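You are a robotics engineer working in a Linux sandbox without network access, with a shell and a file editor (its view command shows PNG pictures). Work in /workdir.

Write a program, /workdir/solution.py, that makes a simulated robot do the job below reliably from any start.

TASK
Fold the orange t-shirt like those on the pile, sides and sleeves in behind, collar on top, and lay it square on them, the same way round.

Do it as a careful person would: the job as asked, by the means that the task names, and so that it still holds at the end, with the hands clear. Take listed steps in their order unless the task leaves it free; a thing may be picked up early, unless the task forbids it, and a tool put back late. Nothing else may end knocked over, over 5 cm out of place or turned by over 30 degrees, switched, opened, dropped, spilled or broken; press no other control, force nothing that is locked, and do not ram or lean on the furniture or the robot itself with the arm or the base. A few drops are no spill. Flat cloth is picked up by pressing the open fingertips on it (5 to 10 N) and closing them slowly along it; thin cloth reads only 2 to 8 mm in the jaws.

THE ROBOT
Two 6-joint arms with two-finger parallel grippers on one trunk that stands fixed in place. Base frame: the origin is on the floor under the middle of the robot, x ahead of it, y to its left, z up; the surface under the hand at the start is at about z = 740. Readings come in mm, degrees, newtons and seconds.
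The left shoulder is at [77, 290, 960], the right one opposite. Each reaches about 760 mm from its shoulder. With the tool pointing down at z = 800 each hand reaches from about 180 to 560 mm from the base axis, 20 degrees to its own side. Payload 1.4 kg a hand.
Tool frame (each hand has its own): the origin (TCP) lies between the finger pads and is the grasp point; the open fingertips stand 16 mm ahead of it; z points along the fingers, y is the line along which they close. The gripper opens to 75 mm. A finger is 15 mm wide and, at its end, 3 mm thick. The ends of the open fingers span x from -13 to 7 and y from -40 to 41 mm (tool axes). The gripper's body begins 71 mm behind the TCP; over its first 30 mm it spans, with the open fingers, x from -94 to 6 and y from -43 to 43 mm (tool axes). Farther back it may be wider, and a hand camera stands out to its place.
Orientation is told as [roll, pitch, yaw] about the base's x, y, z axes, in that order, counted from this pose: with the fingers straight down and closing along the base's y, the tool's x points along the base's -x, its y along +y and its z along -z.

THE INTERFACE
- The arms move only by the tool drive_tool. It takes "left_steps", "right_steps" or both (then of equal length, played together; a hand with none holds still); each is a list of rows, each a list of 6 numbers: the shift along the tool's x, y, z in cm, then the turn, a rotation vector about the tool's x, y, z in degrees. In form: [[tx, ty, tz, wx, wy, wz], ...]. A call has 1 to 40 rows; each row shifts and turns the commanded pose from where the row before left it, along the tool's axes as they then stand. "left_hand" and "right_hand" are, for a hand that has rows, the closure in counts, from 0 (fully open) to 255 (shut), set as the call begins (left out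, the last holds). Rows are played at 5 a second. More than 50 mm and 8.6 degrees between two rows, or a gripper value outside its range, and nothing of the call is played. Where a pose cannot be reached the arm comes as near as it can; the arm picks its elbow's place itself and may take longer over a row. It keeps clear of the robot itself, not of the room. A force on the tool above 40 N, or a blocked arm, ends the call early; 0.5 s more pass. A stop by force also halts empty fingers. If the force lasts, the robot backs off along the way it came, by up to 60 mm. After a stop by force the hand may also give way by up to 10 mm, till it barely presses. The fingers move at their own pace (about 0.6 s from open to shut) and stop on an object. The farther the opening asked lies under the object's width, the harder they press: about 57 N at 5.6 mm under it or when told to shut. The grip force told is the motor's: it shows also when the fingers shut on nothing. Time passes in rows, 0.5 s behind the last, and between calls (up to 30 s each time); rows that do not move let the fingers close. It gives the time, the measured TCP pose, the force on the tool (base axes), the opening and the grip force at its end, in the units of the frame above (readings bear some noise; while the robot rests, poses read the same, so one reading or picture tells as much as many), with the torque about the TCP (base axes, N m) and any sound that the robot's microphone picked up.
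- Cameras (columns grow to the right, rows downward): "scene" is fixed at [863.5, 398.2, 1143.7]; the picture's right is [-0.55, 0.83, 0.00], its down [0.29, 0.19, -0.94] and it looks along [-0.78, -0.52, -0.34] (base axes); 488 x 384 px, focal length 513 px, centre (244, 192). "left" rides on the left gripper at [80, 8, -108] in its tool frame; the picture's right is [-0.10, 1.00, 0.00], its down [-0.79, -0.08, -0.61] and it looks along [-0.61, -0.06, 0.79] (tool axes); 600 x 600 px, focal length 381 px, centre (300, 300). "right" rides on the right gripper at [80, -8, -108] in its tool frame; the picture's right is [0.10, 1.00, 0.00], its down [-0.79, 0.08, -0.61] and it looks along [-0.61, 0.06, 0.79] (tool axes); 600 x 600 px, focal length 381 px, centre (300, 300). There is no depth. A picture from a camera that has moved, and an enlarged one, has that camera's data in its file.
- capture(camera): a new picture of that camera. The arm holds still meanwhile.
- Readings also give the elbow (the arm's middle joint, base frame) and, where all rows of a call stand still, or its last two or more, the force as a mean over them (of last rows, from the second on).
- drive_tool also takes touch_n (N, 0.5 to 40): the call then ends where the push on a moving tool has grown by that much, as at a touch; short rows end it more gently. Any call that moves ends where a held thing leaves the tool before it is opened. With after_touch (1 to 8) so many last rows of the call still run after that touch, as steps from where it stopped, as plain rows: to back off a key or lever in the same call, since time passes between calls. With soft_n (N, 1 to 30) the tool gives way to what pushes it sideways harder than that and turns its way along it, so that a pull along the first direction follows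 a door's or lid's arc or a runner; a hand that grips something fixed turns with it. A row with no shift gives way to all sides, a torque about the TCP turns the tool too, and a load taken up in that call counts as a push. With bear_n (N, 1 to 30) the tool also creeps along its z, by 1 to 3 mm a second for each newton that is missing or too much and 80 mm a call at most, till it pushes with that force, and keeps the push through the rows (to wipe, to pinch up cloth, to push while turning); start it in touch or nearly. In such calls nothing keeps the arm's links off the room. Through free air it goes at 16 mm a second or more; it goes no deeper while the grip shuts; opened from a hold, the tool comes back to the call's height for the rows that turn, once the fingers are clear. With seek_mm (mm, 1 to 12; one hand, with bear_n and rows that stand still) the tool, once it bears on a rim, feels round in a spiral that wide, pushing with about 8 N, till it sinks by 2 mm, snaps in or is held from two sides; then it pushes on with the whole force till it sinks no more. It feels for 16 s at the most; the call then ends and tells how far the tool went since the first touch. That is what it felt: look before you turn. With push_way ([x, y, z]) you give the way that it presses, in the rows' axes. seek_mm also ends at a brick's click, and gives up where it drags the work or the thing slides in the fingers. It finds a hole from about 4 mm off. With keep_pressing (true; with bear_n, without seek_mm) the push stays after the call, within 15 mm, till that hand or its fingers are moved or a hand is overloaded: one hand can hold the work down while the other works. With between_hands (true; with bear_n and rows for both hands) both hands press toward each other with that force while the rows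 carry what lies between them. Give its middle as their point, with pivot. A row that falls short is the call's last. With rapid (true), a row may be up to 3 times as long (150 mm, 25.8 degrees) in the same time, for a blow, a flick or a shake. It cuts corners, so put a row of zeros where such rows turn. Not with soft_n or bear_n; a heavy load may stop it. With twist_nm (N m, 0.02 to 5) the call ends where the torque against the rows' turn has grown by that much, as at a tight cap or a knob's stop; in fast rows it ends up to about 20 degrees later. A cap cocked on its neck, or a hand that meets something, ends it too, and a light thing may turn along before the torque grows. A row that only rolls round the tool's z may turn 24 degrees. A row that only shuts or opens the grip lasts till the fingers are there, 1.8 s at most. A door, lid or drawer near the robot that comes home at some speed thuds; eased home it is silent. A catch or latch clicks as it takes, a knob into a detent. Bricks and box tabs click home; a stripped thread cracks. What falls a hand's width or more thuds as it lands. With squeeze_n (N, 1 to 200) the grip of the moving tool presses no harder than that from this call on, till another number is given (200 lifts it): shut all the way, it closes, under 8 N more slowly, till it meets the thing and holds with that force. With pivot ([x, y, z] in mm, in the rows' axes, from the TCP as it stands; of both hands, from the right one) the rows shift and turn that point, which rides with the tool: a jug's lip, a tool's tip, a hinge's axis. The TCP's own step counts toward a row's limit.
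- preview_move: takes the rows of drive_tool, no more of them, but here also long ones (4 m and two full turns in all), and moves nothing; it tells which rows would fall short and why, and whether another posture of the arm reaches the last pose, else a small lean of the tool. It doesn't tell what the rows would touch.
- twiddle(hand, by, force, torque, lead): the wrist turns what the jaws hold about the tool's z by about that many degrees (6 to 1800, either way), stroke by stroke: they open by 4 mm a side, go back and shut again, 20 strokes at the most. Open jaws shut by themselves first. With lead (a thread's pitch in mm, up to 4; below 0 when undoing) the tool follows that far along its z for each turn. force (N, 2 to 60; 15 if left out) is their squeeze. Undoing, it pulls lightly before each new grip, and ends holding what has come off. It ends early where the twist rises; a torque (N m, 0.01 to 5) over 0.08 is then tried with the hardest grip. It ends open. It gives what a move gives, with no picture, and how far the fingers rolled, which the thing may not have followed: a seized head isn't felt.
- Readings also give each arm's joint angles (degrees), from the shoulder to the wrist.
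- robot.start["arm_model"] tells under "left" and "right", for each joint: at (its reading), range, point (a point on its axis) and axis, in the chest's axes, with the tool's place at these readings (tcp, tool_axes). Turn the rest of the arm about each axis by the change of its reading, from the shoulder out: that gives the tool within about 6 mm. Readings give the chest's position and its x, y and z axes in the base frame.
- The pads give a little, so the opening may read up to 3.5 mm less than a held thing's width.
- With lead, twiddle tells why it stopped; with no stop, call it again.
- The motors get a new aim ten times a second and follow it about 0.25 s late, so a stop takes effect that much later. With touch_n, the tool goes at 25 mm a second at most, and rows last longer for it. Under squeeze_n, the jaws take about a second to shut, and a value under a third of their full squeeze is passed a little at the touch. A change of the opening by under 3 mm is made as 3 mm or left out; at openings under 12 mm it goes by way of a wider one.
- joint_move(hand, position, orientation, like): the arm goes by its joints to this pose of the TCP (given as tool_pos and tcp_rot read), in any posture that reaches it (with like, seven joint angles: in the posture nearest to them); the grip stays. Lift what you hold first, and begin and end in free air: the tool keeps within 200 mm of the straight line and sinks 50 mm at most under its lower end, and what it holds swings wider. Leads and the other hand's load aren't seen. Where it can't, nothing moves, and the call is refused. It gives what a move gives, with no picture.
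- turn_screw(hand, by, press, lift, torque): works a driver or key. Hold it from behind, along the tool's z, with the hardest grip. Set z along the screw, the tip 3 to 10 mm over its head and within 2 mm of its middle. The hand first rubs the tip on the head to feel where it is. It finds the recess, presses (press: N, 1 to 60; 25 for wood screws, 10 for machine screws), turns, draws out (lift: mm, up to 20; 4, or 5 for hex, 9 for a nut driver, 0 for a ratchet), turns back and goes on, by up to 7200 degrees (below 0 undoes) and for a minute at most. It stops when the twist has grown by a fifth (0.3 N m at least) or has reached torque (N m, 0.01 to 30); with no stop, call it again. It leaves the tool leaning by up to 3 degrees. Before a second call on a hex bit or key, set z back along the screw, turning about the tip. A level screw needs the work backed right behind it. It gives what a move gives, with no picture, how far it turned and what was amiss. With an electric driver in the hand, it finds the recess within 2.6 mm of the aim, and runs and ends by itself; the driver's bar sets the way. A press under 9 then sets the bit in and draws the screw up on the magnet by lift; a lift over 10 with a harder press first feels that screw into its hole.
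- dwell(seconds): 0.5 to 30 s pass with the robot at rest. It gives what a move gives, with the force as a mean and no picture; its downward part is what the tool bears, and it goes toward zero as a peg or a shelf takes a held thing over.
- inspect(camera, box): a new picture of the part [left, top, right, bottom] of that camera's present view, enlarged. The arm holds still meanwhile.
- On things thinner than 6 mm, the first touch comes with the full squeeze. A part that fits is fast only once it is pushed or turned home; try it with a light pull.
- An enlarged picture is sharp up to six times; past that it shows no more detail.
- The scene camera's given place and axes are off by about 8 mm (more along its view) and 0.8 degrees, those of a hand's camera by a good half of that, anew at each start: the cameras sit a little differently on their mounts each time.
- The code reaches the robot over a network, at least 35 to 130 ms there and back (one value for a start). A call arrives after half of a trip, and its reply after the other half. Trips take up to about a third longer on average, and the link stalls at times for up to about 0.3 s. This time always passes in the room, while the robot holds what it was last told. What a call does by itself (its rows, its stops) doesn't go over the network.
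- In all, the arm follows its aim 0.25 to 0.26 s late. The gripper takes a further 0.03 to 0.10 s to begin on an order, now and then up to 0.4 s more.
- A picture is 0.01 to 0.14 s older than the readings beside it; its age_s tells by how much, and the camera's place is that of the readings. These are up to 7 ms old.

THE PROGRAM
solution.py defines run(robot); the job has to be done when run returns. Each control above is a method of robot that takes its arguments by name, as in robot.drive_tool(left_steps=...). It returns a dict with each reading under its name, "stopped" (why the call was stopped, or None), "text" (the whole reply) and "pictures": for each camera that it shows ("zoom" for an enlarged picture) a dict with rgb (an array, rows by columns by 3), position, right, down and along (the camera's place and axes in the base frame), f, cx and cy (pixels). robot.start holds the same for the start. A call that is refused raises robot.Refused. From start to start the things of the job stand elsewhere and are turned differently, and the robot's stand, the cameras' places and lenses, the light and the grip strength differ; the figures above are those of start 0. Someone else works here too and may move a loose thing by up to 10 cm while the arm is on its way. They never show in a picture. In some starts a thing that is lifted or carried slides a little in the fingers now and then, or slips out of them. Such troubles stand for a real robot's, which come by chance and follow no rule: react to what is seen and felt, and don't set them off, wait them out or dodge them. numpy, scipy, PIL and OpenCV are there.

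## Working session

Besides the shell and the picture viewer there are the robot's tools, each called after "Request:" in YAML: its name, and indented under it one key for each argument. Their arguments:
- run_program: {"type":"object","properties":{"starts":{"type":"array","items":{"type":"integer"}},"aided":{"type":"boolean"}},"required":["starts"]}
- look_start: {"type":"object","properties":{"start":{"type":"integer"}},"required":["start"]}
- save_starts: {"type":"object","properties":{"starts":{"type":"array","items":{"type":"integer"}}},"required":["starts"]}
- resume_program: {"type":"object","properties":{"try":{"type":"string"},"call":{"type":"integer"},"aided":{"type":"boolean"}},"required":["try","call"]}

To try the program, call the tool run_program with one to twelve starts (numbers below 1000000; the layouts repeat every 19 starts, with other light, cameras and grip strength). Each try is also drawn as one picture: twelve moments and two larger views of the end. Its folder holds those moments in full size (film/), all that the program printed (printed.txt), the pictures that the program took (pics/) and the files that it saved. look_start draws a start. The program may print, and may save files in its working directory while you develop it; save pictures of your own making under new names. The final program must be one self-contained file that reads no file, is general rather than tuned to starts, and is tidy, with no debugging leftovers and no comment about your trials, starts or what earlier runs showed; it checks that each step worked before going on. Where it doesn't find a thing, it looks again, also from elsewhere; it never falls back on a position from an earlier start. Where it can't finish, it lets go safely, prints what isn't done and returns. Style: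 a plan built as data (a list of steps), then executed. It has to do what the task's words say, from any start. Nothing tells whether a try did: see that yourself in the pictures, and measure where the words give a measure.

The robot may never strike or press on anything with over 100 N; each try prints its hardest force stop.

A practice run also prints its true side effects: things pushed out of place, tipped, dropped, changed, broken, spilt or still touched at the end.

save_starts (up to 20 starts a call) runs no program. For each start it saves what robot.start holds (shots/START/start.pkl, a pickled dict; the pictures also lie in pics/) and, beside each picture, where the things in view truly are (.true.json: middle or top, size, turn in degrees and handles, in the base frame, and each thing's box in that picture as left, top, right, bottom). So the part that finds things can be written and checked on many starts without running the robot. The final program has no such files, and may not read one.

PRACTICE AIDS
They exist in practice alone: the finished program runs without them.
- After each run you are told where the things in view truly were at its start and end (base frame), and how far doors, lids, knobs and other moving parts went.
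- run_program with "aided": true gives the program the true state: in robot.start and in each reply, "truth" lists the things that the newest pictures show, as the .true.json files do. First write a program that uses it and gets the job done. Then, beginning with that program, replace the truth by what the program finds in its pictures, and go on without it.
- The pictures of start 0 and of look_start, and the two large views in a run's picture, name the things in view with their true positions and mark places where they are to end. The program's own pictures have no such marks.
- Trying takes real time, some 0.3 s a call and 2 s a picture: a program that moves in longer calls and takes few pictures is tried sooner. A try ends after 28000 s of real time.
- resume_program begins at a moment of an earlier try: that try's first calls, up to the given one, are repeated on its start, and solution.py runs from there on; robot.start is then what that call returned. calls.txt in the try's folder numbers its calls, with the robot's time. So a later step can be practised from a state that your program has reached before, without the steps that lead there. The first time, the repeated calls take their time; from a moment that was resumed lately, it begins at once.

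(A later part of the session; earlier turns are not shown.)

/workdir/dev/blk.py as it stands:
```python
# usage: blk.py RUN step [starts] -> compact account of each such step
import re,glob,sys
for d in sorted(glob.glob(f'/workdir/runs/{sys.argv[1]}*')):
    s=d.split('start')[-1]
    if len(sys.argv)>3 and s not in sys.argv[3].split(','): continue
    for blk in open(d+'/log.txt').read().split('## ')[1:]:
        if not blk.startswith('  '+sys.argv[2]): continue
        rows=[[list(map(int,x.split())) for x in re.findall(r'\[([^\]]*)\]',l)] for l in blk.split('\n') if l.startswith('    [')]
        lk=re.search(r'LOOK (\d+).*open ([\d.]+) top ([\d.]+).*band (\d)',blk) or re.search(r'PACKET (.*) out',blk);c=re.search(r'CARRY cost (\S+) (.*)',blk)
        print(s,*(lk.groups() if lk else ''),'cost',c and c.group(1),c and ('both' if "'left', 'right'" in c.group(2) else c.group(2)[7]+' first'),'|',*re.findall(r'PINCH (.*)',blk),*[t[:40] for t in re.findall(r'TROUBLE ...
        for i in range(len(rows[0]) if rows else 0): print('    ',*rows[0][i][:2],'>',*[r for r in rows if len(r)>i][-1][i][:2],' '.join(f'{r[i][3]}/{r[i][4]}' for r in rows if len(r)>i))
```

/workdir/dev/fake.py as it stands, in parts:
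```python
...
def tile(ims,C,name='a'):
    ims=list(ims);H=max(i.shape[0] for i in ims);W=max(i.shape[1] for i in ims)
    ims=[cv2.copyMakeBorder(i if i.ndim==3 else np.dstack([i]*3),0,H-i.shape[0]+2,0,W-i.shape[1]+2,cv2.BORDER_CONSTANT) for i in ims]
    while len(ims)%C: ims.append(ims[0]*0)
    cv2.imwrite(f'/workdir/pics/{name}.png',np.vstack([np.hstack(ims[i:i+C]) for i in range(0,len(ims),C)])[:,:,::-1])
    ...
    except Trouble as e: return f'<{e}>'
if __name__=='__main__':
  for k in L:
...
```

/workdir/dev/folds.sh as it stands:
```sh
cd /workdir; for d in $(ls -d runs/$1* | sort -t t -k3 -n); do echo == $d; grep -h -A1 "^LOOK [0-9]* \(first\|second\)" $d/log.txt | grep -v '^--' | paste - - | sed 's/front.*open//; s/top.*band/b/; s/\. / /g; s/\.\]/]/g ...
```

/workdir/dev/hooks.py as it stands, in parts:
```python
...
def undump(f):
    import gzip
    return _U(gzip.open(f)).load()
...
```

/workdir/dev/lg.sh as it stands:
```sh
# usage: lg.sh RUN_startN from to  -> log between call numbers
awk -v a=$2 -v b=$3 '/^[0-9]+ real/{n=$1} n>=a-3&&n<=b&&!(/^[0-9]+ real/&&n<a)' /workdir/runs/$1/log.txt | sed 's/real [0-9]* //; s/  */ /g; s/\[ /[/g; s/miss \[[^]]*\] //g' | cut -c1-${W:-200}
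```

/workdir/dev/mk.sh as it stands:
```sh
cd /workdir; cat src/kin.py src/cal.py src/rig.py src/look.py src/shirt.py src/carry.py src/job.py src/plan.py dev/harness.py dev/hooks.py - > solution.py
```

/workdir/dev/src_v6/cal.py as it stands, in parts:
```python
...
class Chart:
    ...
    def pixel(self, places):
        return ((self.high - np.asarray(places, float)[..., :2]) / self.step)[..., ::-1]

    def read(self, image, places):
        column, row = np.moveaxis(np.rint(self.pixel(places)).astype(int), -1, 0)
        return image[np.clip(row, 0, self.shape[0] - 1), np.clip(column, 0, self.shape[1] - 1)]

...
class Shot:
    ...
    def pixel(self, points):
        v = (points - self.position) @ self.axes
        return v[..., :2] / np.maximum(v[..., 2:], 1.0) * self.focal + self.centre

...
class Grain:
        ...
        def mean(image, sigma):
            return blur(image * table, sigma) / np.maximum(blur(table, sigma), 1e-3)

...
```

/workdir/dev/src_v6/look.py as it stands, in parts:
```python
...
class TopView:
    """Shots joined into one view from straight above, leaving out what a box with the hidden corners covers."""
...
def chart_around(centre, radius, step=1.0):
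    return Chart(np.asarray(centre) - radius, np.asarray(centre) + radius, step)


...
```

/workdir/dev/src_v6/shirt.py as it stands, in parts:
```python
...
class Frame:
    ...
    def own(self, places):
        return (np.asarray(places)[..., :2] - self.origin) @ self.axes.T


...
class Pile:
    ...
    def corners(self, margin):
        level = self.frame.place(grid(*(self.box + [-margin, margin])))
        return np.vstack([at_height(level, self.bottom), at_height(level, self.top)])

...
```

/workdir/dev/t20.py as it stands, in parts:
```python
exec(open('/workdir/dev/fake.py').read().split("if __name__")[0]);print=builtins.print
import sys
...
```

```bash
cd /workdir; python3 dev/pk.py 034; grep -h "^PACKET" runs/034*/log.txt; cat dev/pk.py dev/fin.py; grep -h "^FINAL" runs/034_start1010/log.txt; cd dev; python3 fin.py 034 1010,1016,1019,1025 380 4 2>&1 | tail -3
```

```text
034 1007 corners -117,-80 72,-105 95,67 -94,95 neck 101 -26 mid -18 -6 top 820 open 0.28 | True rise 34 [ 3.3 -9.1] -8.0 out 22 collar/r
034 1008 corners -106,-77 72,-113 100,78 -93,74 neck 106 -10 mid -9 -7 top 828 open 0.26 | True rise 45 [-8.8 -9.5] -2.5 out 19 collar/r
034 1010 corners -112,-76 119,-88 82,106 -118,85 neck 114 -3 mid -12 3 top 818 open 0.3 | True rise 31 [-22.5 -11.5] 5.5 out 19 collar/
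034 1013 corners -137,-86 40,-126 82,59 -111,83 neck 69 -63 mid -31 -14 top 826 open 0.27 | False rise 35 [ 20.7 -25.2] -19.0 out 30 coll
034 1016 corners -116,-80 112,-91 99,111 -89,92 neck 125 3 mid -5 -3 top 820 open 0.32 | True rise 31 [-22.1 2.7] 0.5 out 25 collar/ri
034 1019 corners -110,-74 87,-105 113,67 -100,97 neck 109 -19 mid -12 -1 top 821 open 0.28 | True rise 36 [-20.1 -8.6] -6.5 out 19 collar/
034 1023 corners -100,-87 84,-74 74,111 -119,75 neck 94 34 mid -25 3 top 824 open 0.29 | True rise 37 [ 8.2 22.5] 11.5 out 19 collar/r
034 1025 corners -107,-79 102,-91 106,82 -93,83 neck 111 -5 mid -8 -3 top 817 open 0.26 | True rise 36 [-18.7 -8.8] -1.5 out 27 collar/
PACKET True rise 34 [ 3.3 -9.1] -8.0 out 22 collar/right [ 5.4 21. ] fold/left [ 3.8 21.7]
PACKET True rise 45 [-8.8 -9.5] -2.5 out 19 collar/right [12.1 18.5] fold/left [ 3.1 18. ]
PACKET True rise 31 [-22.5 -11.5] 5.5 out 19 collar/right [15.1  7.1] fold/left [ 4.5 18.9]
PACKET False rise 35 [ 20.7 -25.2] -19.0 out 30 collar/right [-7.5 30.4] fold/left [23.  -0.1]
PACKET True rise 31 [-22.1   2.7] 0.5 out 25 collar/right [23.9 21.2] fold/left [ 8.8 24.9]
PACKET True rise 36 [-20.1  -8.6] -6.5 out 19 collar/right [14.8 19.3] fold/left [ 4.6 18.6]
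PACKET True rise 37 [ 8.2 22.5] 11.5 out 19 collar/right [ 3.  12.9] fold/left [13.6 19.2]
PACKET True rise 36 [-18.7  -8.8] -1.5 out 27 collar/right [17.7  4.5] fold/left [ 3.8 27.1]
# usage: pk.py RUN -> true packet corners in the pile's frame
import sys,glob,re,numpy as np
P={0:(463,-353,1),5:(463,-353,1),7:(463,-353,1),8:(463,-353,1),1:(789,-134,46),4:(789,-134,46),2:(513,-203,1),3:(463,-253,1),6:(463,-203,1),12:(463,-203,1),13:(463,-203,1),9:(513,-303,1),18:(513,-303,1),10:(463,-303,1),14:(463,-303,1),11:(148,-577,-44),15:(612,113,46),16:(513,-253,1),17:(718,-205,46)}
for d in sorted(glob.glob(f'/workdir/runs/{sys.argv[1]}*')):
    s=int(d.split('start')[-1]);x,y,a=P[s%19];a=np.radians(a);R=np.array([[np.cos(a),np.sin(a)],[-np.sin(a),np.cos(a)]]);f=lambda p:np.round((np.array(p)[...,:2]-[x,y])@R.T).astype(int)
    pk=''
    for l in open(d+'/log.txt'):
        if l.startswith('PACKET'): pk=re.sub(r' +',' ',l[7:].strip())
        if l.startswith('FINAL {'):
            t=eval(l[6:]);c=f(t['corners']);c=c[np.argsort(np.arctan2(c[:,1],c[:,0]))]
            print(d[14:17],s,'corners',*[f'{u},{v}' for u,v in c],'neck',*f(t['neck']),'mid',*f(t['centre']),'top',int(t['top_z']),'open',t['lies_open'],'|',pk[:int(sys.argv[2]) if len(sys.argv)>2 else 45])
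# usage: fin.py RUN starts [size] -> crops of the last two shots round the orange blob
from u import *
S=int(sys.argv[3]) if len(sys.argv)>3 else 380
ims=[]
for d in sorted(glob.glob(f'/workdir/runs/{sys.argv[1]}*'),key=lambda s:int(s.split('start')[-1])):
    s=d.split('start')[-1]
    if sys.argv[2]!='all' and s not in sys.argv[2].split(','): continue
    for f in sorted(glob.glob(d+'/shot_*'))[-2:]:
        im=cv2.imread(f);r,g,b=cv2.split(im.astype(np.float32));m=((r>1.4*g)&(r>2*b)&(r>35)).astype(np.uint8)
        n,l,st,c=cv2.connectedComponentsWithStats(m);k=1+st[1:,4].argmax();x,y,w,h=st[k,:4];R=max(w,h)//2+14
        im=cv2.resize(cv2.getRectSubPix(im,(int(2*R),int(2*R)),(x+w/2,y+h/2)),(S,S),interpolation=cv2.INTER_CUBIC);cv2.putText(im,s,(3,14),0,.5,(255,255,255),1);ims.append(im)
tile(ims,int(sys.argv[4]) if len(sys.argv)>4 else 4)
FINAL {'name': 'orange t-shirt', 'centre': [451.0, -250.0, 795.0], 'corners': [[352.0, -331.0, 797.0], [584.0, -339.0, 788.0], [543.0, -146.0, 779.0], [344.0, -170.0, 809.0]], 'top_z': 818.0, 'own_corners': [[505.0, -182.0, 786.0], [513.0, -290.0, 786.0], [534.0, -194.0, 796.0], [515.0, -248.0, 783.0]], 'lies_open': 0.3, 'neck': [577.0, -254.0, 782.0]}
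```

View /workdir/pics/a.png

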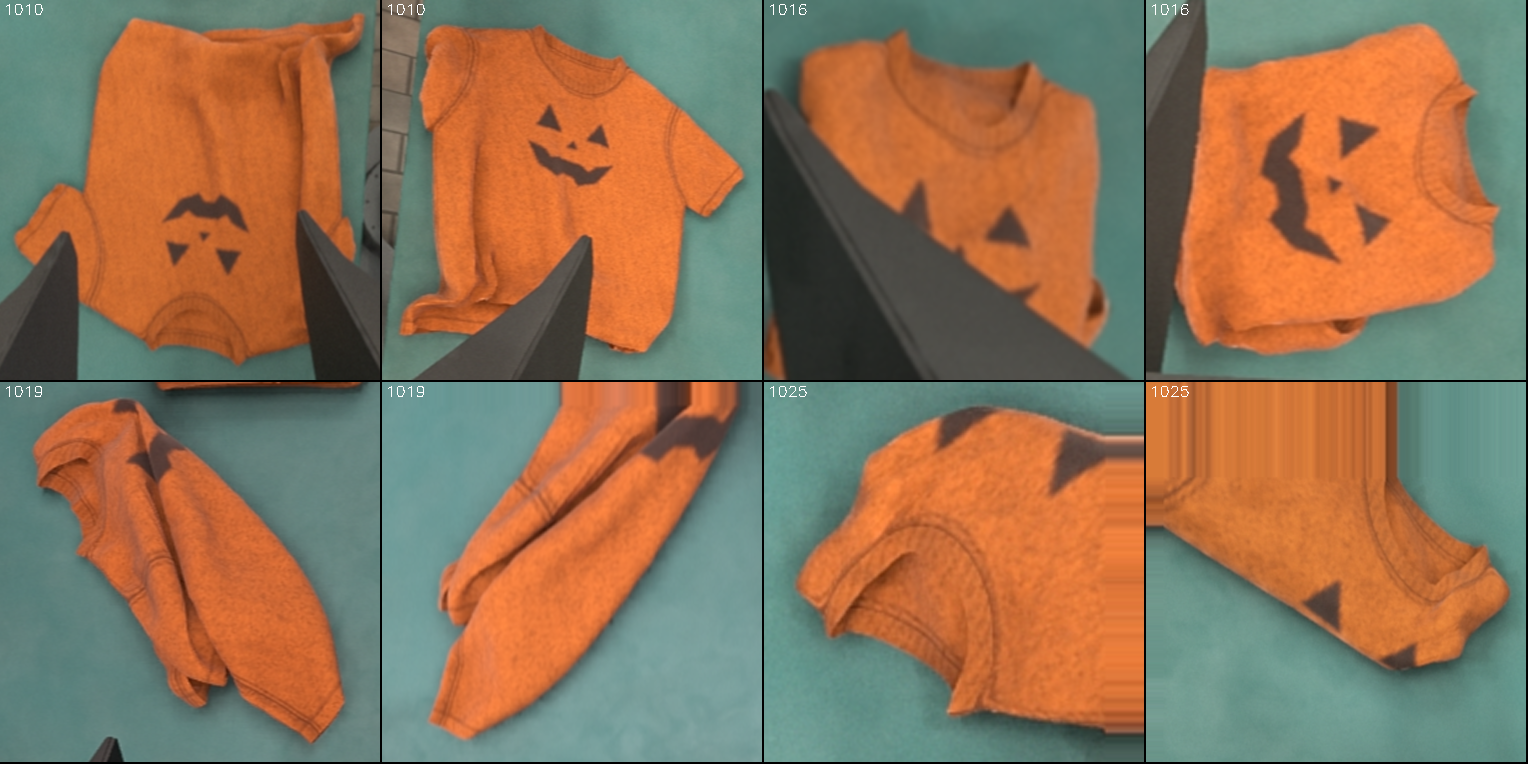

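```bash
cd /workdir; ls runs/034_start1010 | grep -v "^shot\|^state\|^view"; ls runs/034_start1010/film; cat runs/034_start1010/printed.txt | tail -20; ls runs | tr '\n' ' '; df -h /workdir | tail -1
```

```text
calls.txt
film
film.png
log.txt
pics
printed.txt
solution.py
00_0s.png
01_19s.png
02_38s.png
03_56s.png
04_80s.png
05_105s.png
06_118s.png
07_146s.png
08_174s.png
09_207s.png
10_250s.png
11_284s.png
002_start1 003_start0 004_start0 005_start0 005_start1 005_start11 005_start15 005_start17 005_start4 006_start0 006_start14 006_start5 006_start7 006_start8 006_start9 007_start0 007_start114 007_start133 007_start152 007_start171 007_start19 007_start190 007_start209 007_start38 007_start57 007_start76 007_start95 008_start76 009_start19 010_start19 011_start19 012_start19 013_start19 014_start19 015_start19 016_start0 016_start19 016_start38 016_start57 017_start19 018_start19 019_start19 020_start19 021_start19 022_start19 023_start0 023_start2 023_start6 023_start9 024_start0 024_start2 024_start3 024_start5 024_start6 024_start9 025_start5 026_start20 026_start21 026_start22 026_start24 026_start25 026_start26 026_start28 026_start29 026_start30 026_start31 026_start35 026_start36 027_start39 027_start40 027_start41 027_start43 027_start46 027_start47 027_start49 027_start55 028_start0 028_start49 029_start0 029_start1 029_start19 029_start20 029_start38 029_start39 030_start0 030_start1 030_start19 030_start20 030_start39 030_start58 031_start42 031_start44 031_start48 031_start50 031_start54 031_start56 031_start58 031_start59 031_start61 031_start74 032_start44 033_start50 034_start1007 034_start1008 034_start1009 034_start1010 034_start1011 034_start1013 034_start1016 034_start1017 034_start1019 034_start1023 034_start1024 034_start1025 /dev/vda        252G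  5.5G   76G   7% /
```

```bash
cd /workdir/dev; python3 views.py 034 380 4 'view_*final*'; cat views.py; cat /workdir/runs/034_start1016/printed.txt | tail -12; ls /workdir/shots | head; cat /workdir/shots/0/pics/*scene*.true.json 2>/dev/null | head -60
```

```text
# usage: views.py RUN size cols [pattern] [starts]
from u import *
run,S,C=sys.argv[1],int(sys.argv[2]),int(sys.argv[3]);pat=sys.argv[4] if len(sys.argv)>4 else 'view_*'
ims=[]
for d in sorted(glob.glob(f'/workdir/runs/{run}*'),key=lambda s:int(s.split('start')[-1].split('_')[0])):
    st=d.split('start')[-1]
    if len(sys.argv)>5 and st not in sys.argv[5].split(','): continue
    fs=sorted(f for p in pat.split(',') for f in glob.glob(d+'/'+p))
    for f in fs:
        im=cv2.imread(f)[:,:,::-1];k=S/max(im.shape[:2]);im=np.ascontiguousarray(cv2.resize(im,None,fx=k,fy=k,interpolation=cv2.INTER_AREA))
        cv2.putText(im,st+':'+os.path.basename(f)[5:-4],(3,12),0,.4,(255,255,255),1);ims.append(im)
    if os.environ.get('ROWS'):
        while len(ims)%C: ims.append(ims[0]*0)
tile(ims,C)
                                             ~~~~~~~~~~~~~~~~~^^
  File "solution.py", line 1432, in corner_pairs
    points = self.free_rim()
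  File "solution.py", line 1420, in free_rim
    points = self.shirt.inset(18)
  File "solution.py", line 918, in inset
    return np.vstack([rim_of(part, self.chart)[0] for part in parts_of(self.depth > depth, self.chart, 100)])
           ~~~~~~~~~^^^^^^^^^^^^^^^^^^^^^^^^^^^^^^^^^^^^^^^^^^^^^^^^^^^^^^^^^^^^^^^^^^^^^^^^^^^^^^^^^^^^^^^^^
    return _nx.concatenate(arrs, 0, dtype=dtype, casting=casting)
           ~~~~~~~~~~~~~~~^^^^^^^^^^^^^^^^^^^^^^^^^^^^^^^^^^^^^^^
ValueError: need at least one array to concatenate
0
1
10
11
12
13
14
15
16
17
{"time_s": 0.0, "things": [{"name": "orange t-shirt", "centre": [498.0, 46.0, 766.0], "corners": [[437.0, -34.0, 771.0], [599.0, -43.0, 747.0], [529.0, 156.0, 748.0], [385.0, 79.0, 745.0]], "top_z": 813.0, "own_corners": [[516.0, 40.0, 741.0], [480.0, 96.0, 741.0], [457.0, 132.0, 745.0], [565.0, -26.0, 741.0]], "lies_open": 0.24, "neck": [494.0, 161.0, 741.0], "box": [54, 283, 293, 384]}, {"name": "folded orange t-shirt", "centre": [463.0, -353.0, 771.0], "size": [189.0, 229.0, 21.0], "yaw": -89.0, "tilt": 0, "foot_top_z": [761.0, 782.0], "box": [0, 213, 86, 279]}, {"name": "folded orange t-shirt", "centre": [461.0, -350.0, 750.0], "size": [189.0, 229.0, 21.0], "yaw": -91.0, "tilt": 0, "foot_top_z": [738.0, 762.0], "box": [0, 238, 92, 293]}]}
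```

View /workdir/pics/a.png

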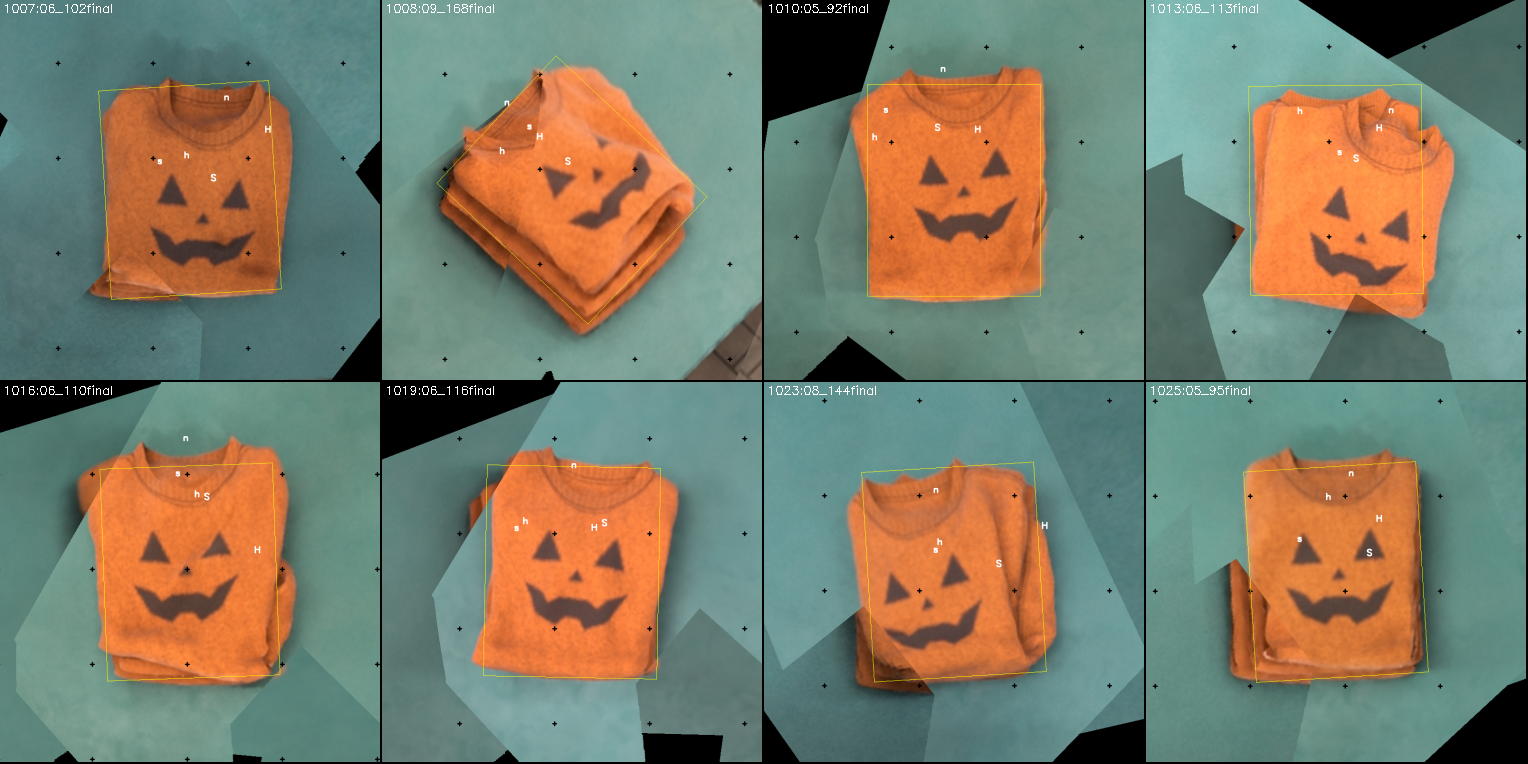

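```bash
cd /workdir; diff -rq src dev/src_v6; ls dev; python3 dev/blk.py 034 and_lay; sh dev/lg.sh 034_start1007 90 102; sh dev/lg.sh 034_start1010 76 92
```

```text
Files src/carry.py and dev/src_v6/carry.py differ
Files src/job.py and dev/src_v6/job.py differ
Files src/kin.py and dev/src_v6/kin.py differ
Files src/rig.py and dev/src_v6/rig.py differ
arm0.py
blk.py
cal1.py
cal2.py
dry.py
e2.py
e3.py
e4.py
e5.py
ed.py
fake.py
fin.py
folds.sh
harness.py
hooks.py
kin_old.py
last.sh
lg.sh
m0.pkl
m1.pkl
m11.pkl
m15.pkl
m17.pkl
m4.pkl
mk.sh
n0.pkl
n1.pkl
n11.pkl
n15.pkl
n17.pkl
n4.pkl
pk.py
r1.py
r2.py
reach.py
reach2.py
rig_old.py
sheet.py
sk0.py
sk1.py
sk1_v1.py
src_v1
src_v2
src_v3
src_v4
src_v5
src_v6
sum.sh
t1.py
t10.py
t11.py
t12.py
t13.py
t14.py
t15.py
t16.py
t17.py
t18.py
t19.py
t2.py
t20.py
t21.py
t3.py
t4.py
t5.py
t6.py
t7.py
t8.py
t9.py
tips.py
u.py
views.py
x3.py
x4.py
1007 True rise 34 [ 3.3 -9.1] -8.0 cost 24.5 both | 68 l6.2 r5.9
     457 160 > 375 -289 -76/44 -76/55 -76/67 -59/86 -58/86 -84/75 -89/62 -87/55
     482 62 > 382 -399 104/44 104/55 89/55 48/55 48/55 63/55 78/38 78/38
1008 True rise 45 [-8.8 -9.5] -2.5 cost 57.1 both | 68 l5.1 r3.7 75.0 l5.8 r4.2 75.0 r5.0
     467 209 > 677 -155 -77/44 -77/55 -62/55 -39/96 -43/95 -48/96 -43/95 -39/96 -33/86 -38/86 -58/75
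     494 96 > 764 -236 103/44 103/55 88/67 32/106 36/107 33/107 36/107 32/106 40/86 43/75 46/62
1010 True rise 31 [-22.5 -11.5] 5.5 cost 24.3 r first | 68 r5.6 68 l6.2
     452 173 > 362 -217 -75/44 -75/55 -75/67 -75/80 -75/80 -75/67 -90/55 -90/44
     474 89 > 362 -314 -75/-30 -75/-45 -75/-62 -120/-45 -120/-45 -105/-45 -90/-30 -90/-30
1013 False rise 35 [ 20.7 -25.2] -19.0 cost 20.1 both | 68 l6.5 r5.0 75.0 r7.6
     447 179 > 360 -155 -76/44 -76/55 -76/67 -73/75 -72/75 -78/62 -89/55 -89/44
     470 85 > 361 -262 104/44 104/44 104/67 60/55 60/55 76/55 90/44 90/44
1016 True rise 31 [-22.1   2.7] 0.5 cost 27.3 r first | 68 r4.8 75.0 r6.3 68 l6.3
     464 166 > 408 -255 -75/44 -75/55 -75/67 -68/86 -67/86 -73/67 -85/62 -88/55
     487 77 > 411 -357 -75/-30 -75/-45 -75/-62 -118/-62 -118/-62 -103/-30 -88/-30 -88/-30
1019 True rise 36 [-20.1  -8.6] -6.5 cost 21.9 r first | 68 r5.4 68 l6.2
     445 165 > 372 -165 -77/44 -77/55 -77/67 -76/80 -73/75 -91/67 -91/55 -91/44
     466 74 > 370 -269 -77/-30 -77/-45 -77/-62 -121/-45 -121/-45 -106/-45 -91/-30 -91/-30
1023 True rise 37 [ 8.2 22.5] 11.5 cost 23.9 both | 68 l5.2 r6.0 75.0 l7.3
     473 198 > 429 -183 -90/44 -75/55 -75/67 -64/75 -64/75 -71/67 -86/55 -86/44
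     500 94 > 436 -300 90/44 90/55 90/67 49/67 49/67 64/55 93/38 94/44
1025 True rise 36 [-18.7  -8.8] -1.5 cost 23.5 both | 68 l5.4 r6.2
     478 189 > 429 -235 -77/44 -77/55 -77/67 -63/86 -62/86 -72/67 -83/62 -86/55
     503 80 > 437 -356 103/44 103/55 88/55 48/67 48/67 64/55 78/44 94/31
CARRY cost 24.5 [(1, ('left', 'right'))]
 [457 160 739 -76 44] [482 62 739 104 44]
 [456 163 849 -76 55] [482 59 849 104 55]
 [456 164 1004 -76 67] [483 57 1004 89 55]
 [559 -277 1033 -59 86] [566 -388 1033 48 55]
 [573 -277 995 -58 86] [580 -387 995 48 55]
 [487 -282 915 -84 75] [494 -393 915 63 55]
 [413 -286 839 -89 62] [420 -397 839 78 38]
 [375 -289 801 -87 55] [382 -399 801 78 38]
90 sim 183.8 | l33 [457 159 796 -75 44] F [0.2 -0.6 1.8] w 67.6 | r33 [480 60 796 104 44] F [-3.7 -2.2 0.3] w 67.9
91 sim 184.5 | l1 [457 158 764 -76 44] F [0.9 0.5 0.4] w 67.6 | r1 [483 62 766 104 44] F [-2.5 0. 0.5] w 67.9
92 sim 185.9 | l4 [454 166 741 -76 44] F [-1. 1.2 7.9] w 67.6 | r4 [480 57 743 105 44] F [-0.9 -1.7 6. ] w 67.9
93 sim 188.1 | l1 [455 165 741 -76 45] F [-0.9 0.6 6.5] w 6.5 | r1 [481 62 743 105 46] F [-0.6 -0.6 6.5] w 5.9
94 sim 189.0 | l2 [455 160 746 -76 44] F [-0.6 0.6 -0.3] w 6.2 | r2 [480 64 752 105 45] F [-1.8 -1.3 -0.5] w 5.9
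PINCH 68 l6.2 r5.9
PICKED [6.2, 5.9]
95 sim 191.6 | l10 [456 164 1002 -76 67] F [1.1 -0.8 -1.5] w 6.2 | r10 [478 59 1004 90 56] F [1.6 1. -0.4] w 5.9
96 sim 195.8 | l18 [554 -279 1024 -60 85] F [-2.2 2.7 -0.7] w 6.2 | r18 [564 -378 1029 50 56] F [-2.8 2.8 -0.7] w 5.9
97 sim 198.8 | l12 [385 -289 803 -86 56] F [2.6 -3.4 0.4] w 6.2 | r12 [386 -399 798 78 39] F [1.3 -0.3 -0.4] w 5.9
98 sim 199.7 | l1 [383 -287 801 -86 55] F [1.4 -1.9 -0.3] w 24.2 | r1 [385 -399 798 78 39] F [1.4 -0.2 0.3] w 23.9
99 sim 200.7 | l2 [376 -287 858 -87 55] F [-3.2 3. 0.3] w 24.2 | r2 [382 -403 852 78 38] F [-0.3 -0.6 -0.6] w 23.9
100 sim 205.3 | l20 [368 24 1237 78 -47] F [-0.6 -0.4 -2.2] w 74.4 | r20 [396 -286 1117 128 -24] F [1.1 -0.6 0.1] w 75.0
PACKET True rise 34 [3.3 -9.1] -8.0 out 22 collar/right [5.4 21. ] fold/left [3.8 21.7]
FINAL {'name': 'orange t-shirt', 'centre': [445.0, -359.0, 797.0], 'corners': [[537.0, -457.0, 789.0], [557.0, -284.0, 802.0], [367.0, -260.0, 789.0], [347.0, -435.0, 809.0]], 'top_z': 820.0, 'own_cor
## find_shirt real 1693
76 sim 155.6 | r3 [476 89 766 -75 -15] F [-3.5 -3.3 0.7] w 68.0
77 sim 157.2 | r4 [472 87 746 -76 -16] F [-4.3 -3.9 7.4] w 68.0
78 sim 159.2 | r1 [473 92 746 -76 -16] F [-1.1 -1.7 7. ] w 5.9
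79 sim 160.2 | r2 [474 91 755 -76 -16] F [-1.4 -0.4 -0.4] w 5.6
PINCH 68 r5.6
80 sim 161.8 | l5 [453 177 799 -75 54] F [0.5 -0.1 1.7] w 67.8 | r5 [474 92 754 -75 -31] F [2. 1.3 1.6] w 5.6
81 sim 162.8 | l2 [449 175 766 -75 44] F [-1.2 -0.1 1.1] w 67.8
82 sim 164.2 | l4 [452 175 744 -76 45] F [-2.2 1.1 8.9] w 67.8
83 sim 166.2 | l1 [457 173 745 -76 46] F [-1.1 0.3 7.2] w 6.2
84 sim 167.2 | l2 [456 171 752 -76 45] F [1.7 0.1 -1.2] w 6.2
PINCH 68 l6.2
PICKED [6.2, 5.6]
85 sim 169.8 | l10 [450 176 1001 -76 67] F [-0.1 -1.7 -1.6] w 6.2 | r10 [472 90 1000 -75 -61] F [2.9 2.7 -0.5] w 5.6
86 sim 173.6 | l16 [543 -222 1032 -76 79] F [-3.3 2.9 -1. ] w 6.2 | r16 [544 -310 1034 -119 -45] F [3.1 -0.9 0.2] w 5.6
87 sim 176.4 | l11 [365 -219 807 -90 45] F [-0.1 2.3 0.9] w 6.2 | r11 [363 -314 804 -90 -30] F [1.9 -0.8 1.6] w 5.6
88 sim 182.1 | l1 [364 -219 807 -90 44] F [-1.1 1.5 0.2] w 24.1 | r1 [362 -315 804 -90 -30] F [1.1 -0.4 -0.4] w 24.6
89 sim 183.2 | l2 [361 -216 847 -90 43] F [-0.8 2.9 -0.8] w 24.1 | r2 [364 -316 856 -90 -30] F [-0.3 -0.3 -1.7] w 24.6
90 sim 186.5 | l13 [311 -96 1142 -175 -31] F [0.7 -1.6 1.5] w 74.8 | r13 [402 -311 1127 -120 -21] F [-0.1 -1.1 -0.4] w 75.0
PACKET True rise 31 [-22.5 -11.5] 5.5 out 19 collar/right [15.1 7.1] fold/left [4.5 18.9]
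FINAL {'name': 'orange t-shirt', 'centre': [451.0, -250.0, 795.0], 'corners': [[352.0, -331.0, 797.0], [584.0, -339.0, 788.0], [543.0, -146.0, 779.0], [344.0, -170.0, 809.0]], 'top_z': 818.0, 'own_cor
## find_shirt real 1512
```

View /workdir/runs/034_start1016/film.png

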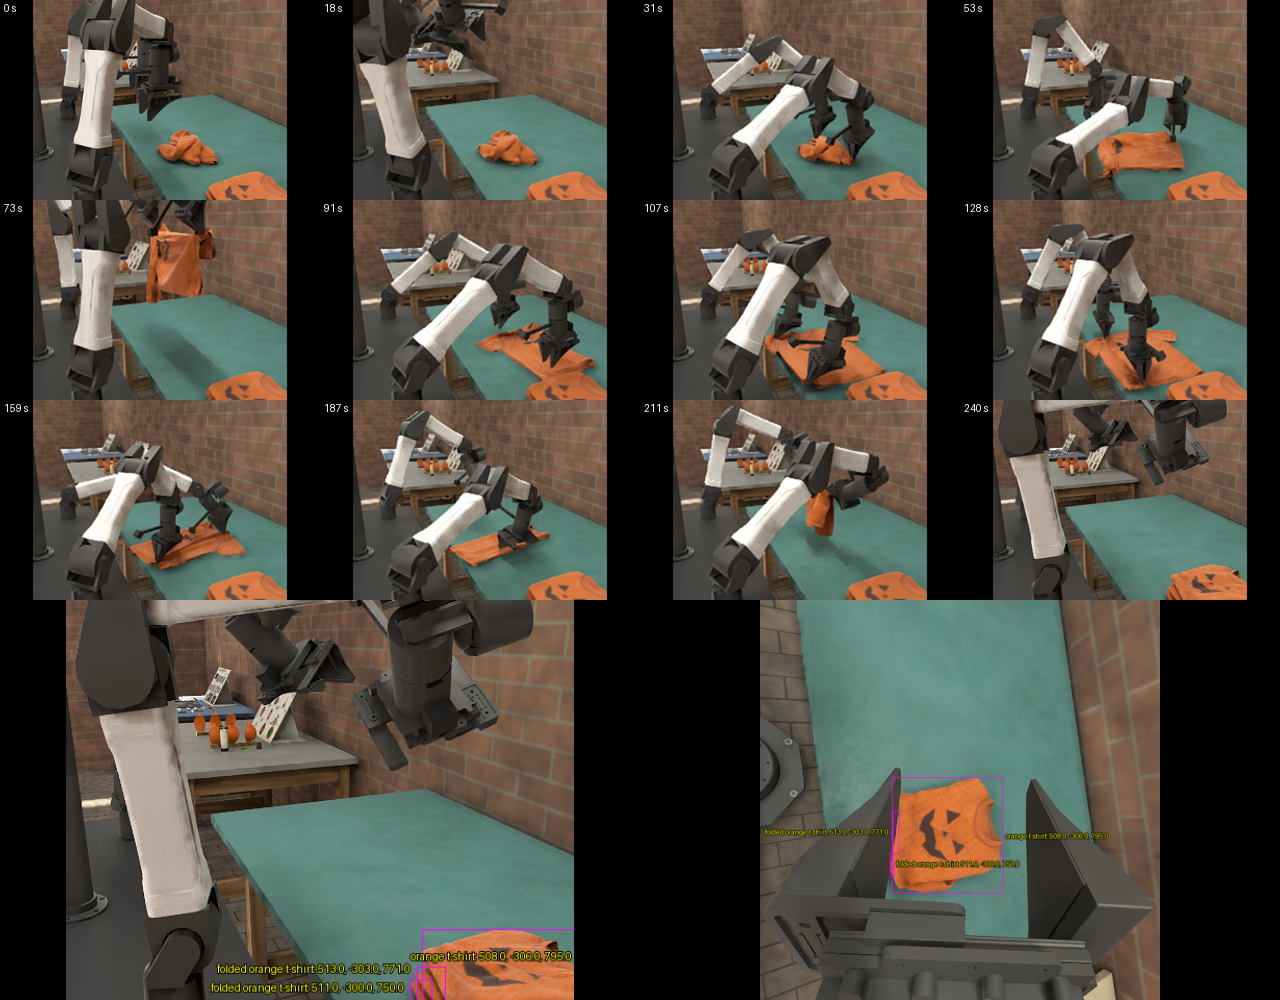

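```bash
cd /workdir; cp -r src dev/src_v7; sh dev/folds.sh 034 | grep -v "first\|PICKED\|TROUBLE" | cut -c1-230; cat > dev/t22.py <<'E'
# packet outlines from the final shots
import sys,glob
exec(open('/workdir/dev/fake.py').read().split("if __name__")[0])
ims=[]
for d in sorted(glob.glob(f'/workdir/runs/{sys.argv[1]}*')):
  for v in sorted(glob.glob(d+'/view_*final.png')):
    call=int(os.path.basename(v).split('_')[2][:-9]);job,calls,tr=undump(f'{d}/state_{call:03d}.pkl');p=job.pile
    for s in job.final: s.rgb=cv2.imread(s.file)
    for s in job.final:
        view=TopView([s],chart_around(p.middle,200),p.top+18);im=view.rgb.copy()
        cv2.polylines(im,[view.chart.pixel(p.corners(3)[[0,1,3,2]]).astype(np.int32)],True,(255,255,0),1)
        cv2.putText(im,d.split('start')[-1]+' '+str(np.r_[p.frame.own(s.position)-p.box.mean(1),s.position[2]].round()),(3,14),0,.45,(255,255,255),1);ims.append(im)
tile(ims,4)
E
sh dev/mk.sh </dev/null; python3 dev/t22.py 034
```

```text
== runs/034_start1007
86 second [474.6 111.5] 14 0.52 b 1 	 ends [12 432] [1 431] [7 426] [11 423] [11 421] edges [-82 85] [-87 84] [-85 88] [-84 87] [-89 85] pr [150.6 -8.9]
PACKET True rise 34 [3.3 -9.1] -8.0 out 22 collar/right [5.4 21 ] fold/left [3.8 21.7]
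== runs/034_start1008
139 second [488.1 152.7] 13 0.5 b 1 	 ends [4 431] [-3 429] [11 426] [-1 426] [10 423] edges [-82 82] [-82 82] [-81 84] [-80 83] [-86 85] pr [143.5 -4.7]
PACKET True rise 45 [-8.8 -9.5] -2.5 out 19 collar/right [12.1 18.5] fold/left [3.1 18 ]
== runs/034_start1009
== runs/034_start1010
71 second [482.5 134.9] 15 0.48 b 1 	 ends [-1 423] [0 422] [18 422] [11 423] [12 420] edges [-83 86] [-84 78] [-78 81] [-80 82] [-86 85] pr [138.3 -15.9]
PACKET True rise 31 [-22.5 -11.5] 5.5 out 19 collar/right [15.1 7.1] fold/left [4.5 18.9]
== runs/034_start1011
== runs/034_start1013
92 second [469 133.9] 14 0.5 b 1 	 ends [3 428] [1 427] [12 424] [6 422] [25 420] edges [-87 91] [-87 85] [-84 85] [-85 82] [-84 83] pr [145.2 -12.7]
PACKET False rise 35 [20.7 -25.2] -19.0 out 30 collar/right [-7.5 30.4] fold/left [23 -0.1]
== runs/034_start1016
84 second [489.1 124.5] 15 0.48 b 1 	 ends [-3 426] [-4 427] [12 426] [3 426] [5 424] edges [-78 82] [-83 80] [-82 82] [-81 84] [-86 83] pr [144.4 -8.6]
PACKET True rise 31 [-22.1 2.7] 0.5 out 25 collar/right [23.9 21.2] fold/left [8.8 24.9]
== runs/034_start1017
== runs/034_start1019
95 second [473.2 122.7] 13 0.49 b 1 	 ends [1 427] [-1 426] [17 422] [3 423] [5 422] edges [-81 83] [-84 80] [-82 84] [-83 84] [-90 89] pr [131.3 -3 ]
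PACKET True rise 36 [-20.1 -8.6] -6.5 out 19 collar/right [14.8 19.3] fold/left [4.6 18.6]
== runs/034_start1023
123 second [498 146.4] 15 0.47 b 1 	 ends [3 428] [0 433] [11 427] [4 423] [9 420] edges [-82 82] [-75 82] [-75 80] [-83 78] [-81 81] pr [147.1 -1.3]
PACKET True rise 37 [8.2 22.5] 11.5 out 19 collar/right [3 12.9] fold/left [13.6 19.2]
== runs/034_start1024
89 second [467.7 134.9] 12 0.49 b 0 	 ends [7 422] [5 423] [20 423] [9 421] [10 419] edges [-80 81] [-82 81] [-87 88] [-84 81] [-83 82] pr [142.4 -21.8]
== runs/034_start1025
79 second [506.9 136 ] 13 0.46 b 1 	 ends [10 424] [4 425] [16 421] [3 425] [9 422] edges [-75 77] [-77 78] [-79 83] [-78 77] [-77 81] pr [141.9 -7.5]
PACKET True rise 36 [-18.7 -8.8] -1.5 out 27 collar/right [17.7 4.5] fold/left [3.8 27.1]
```

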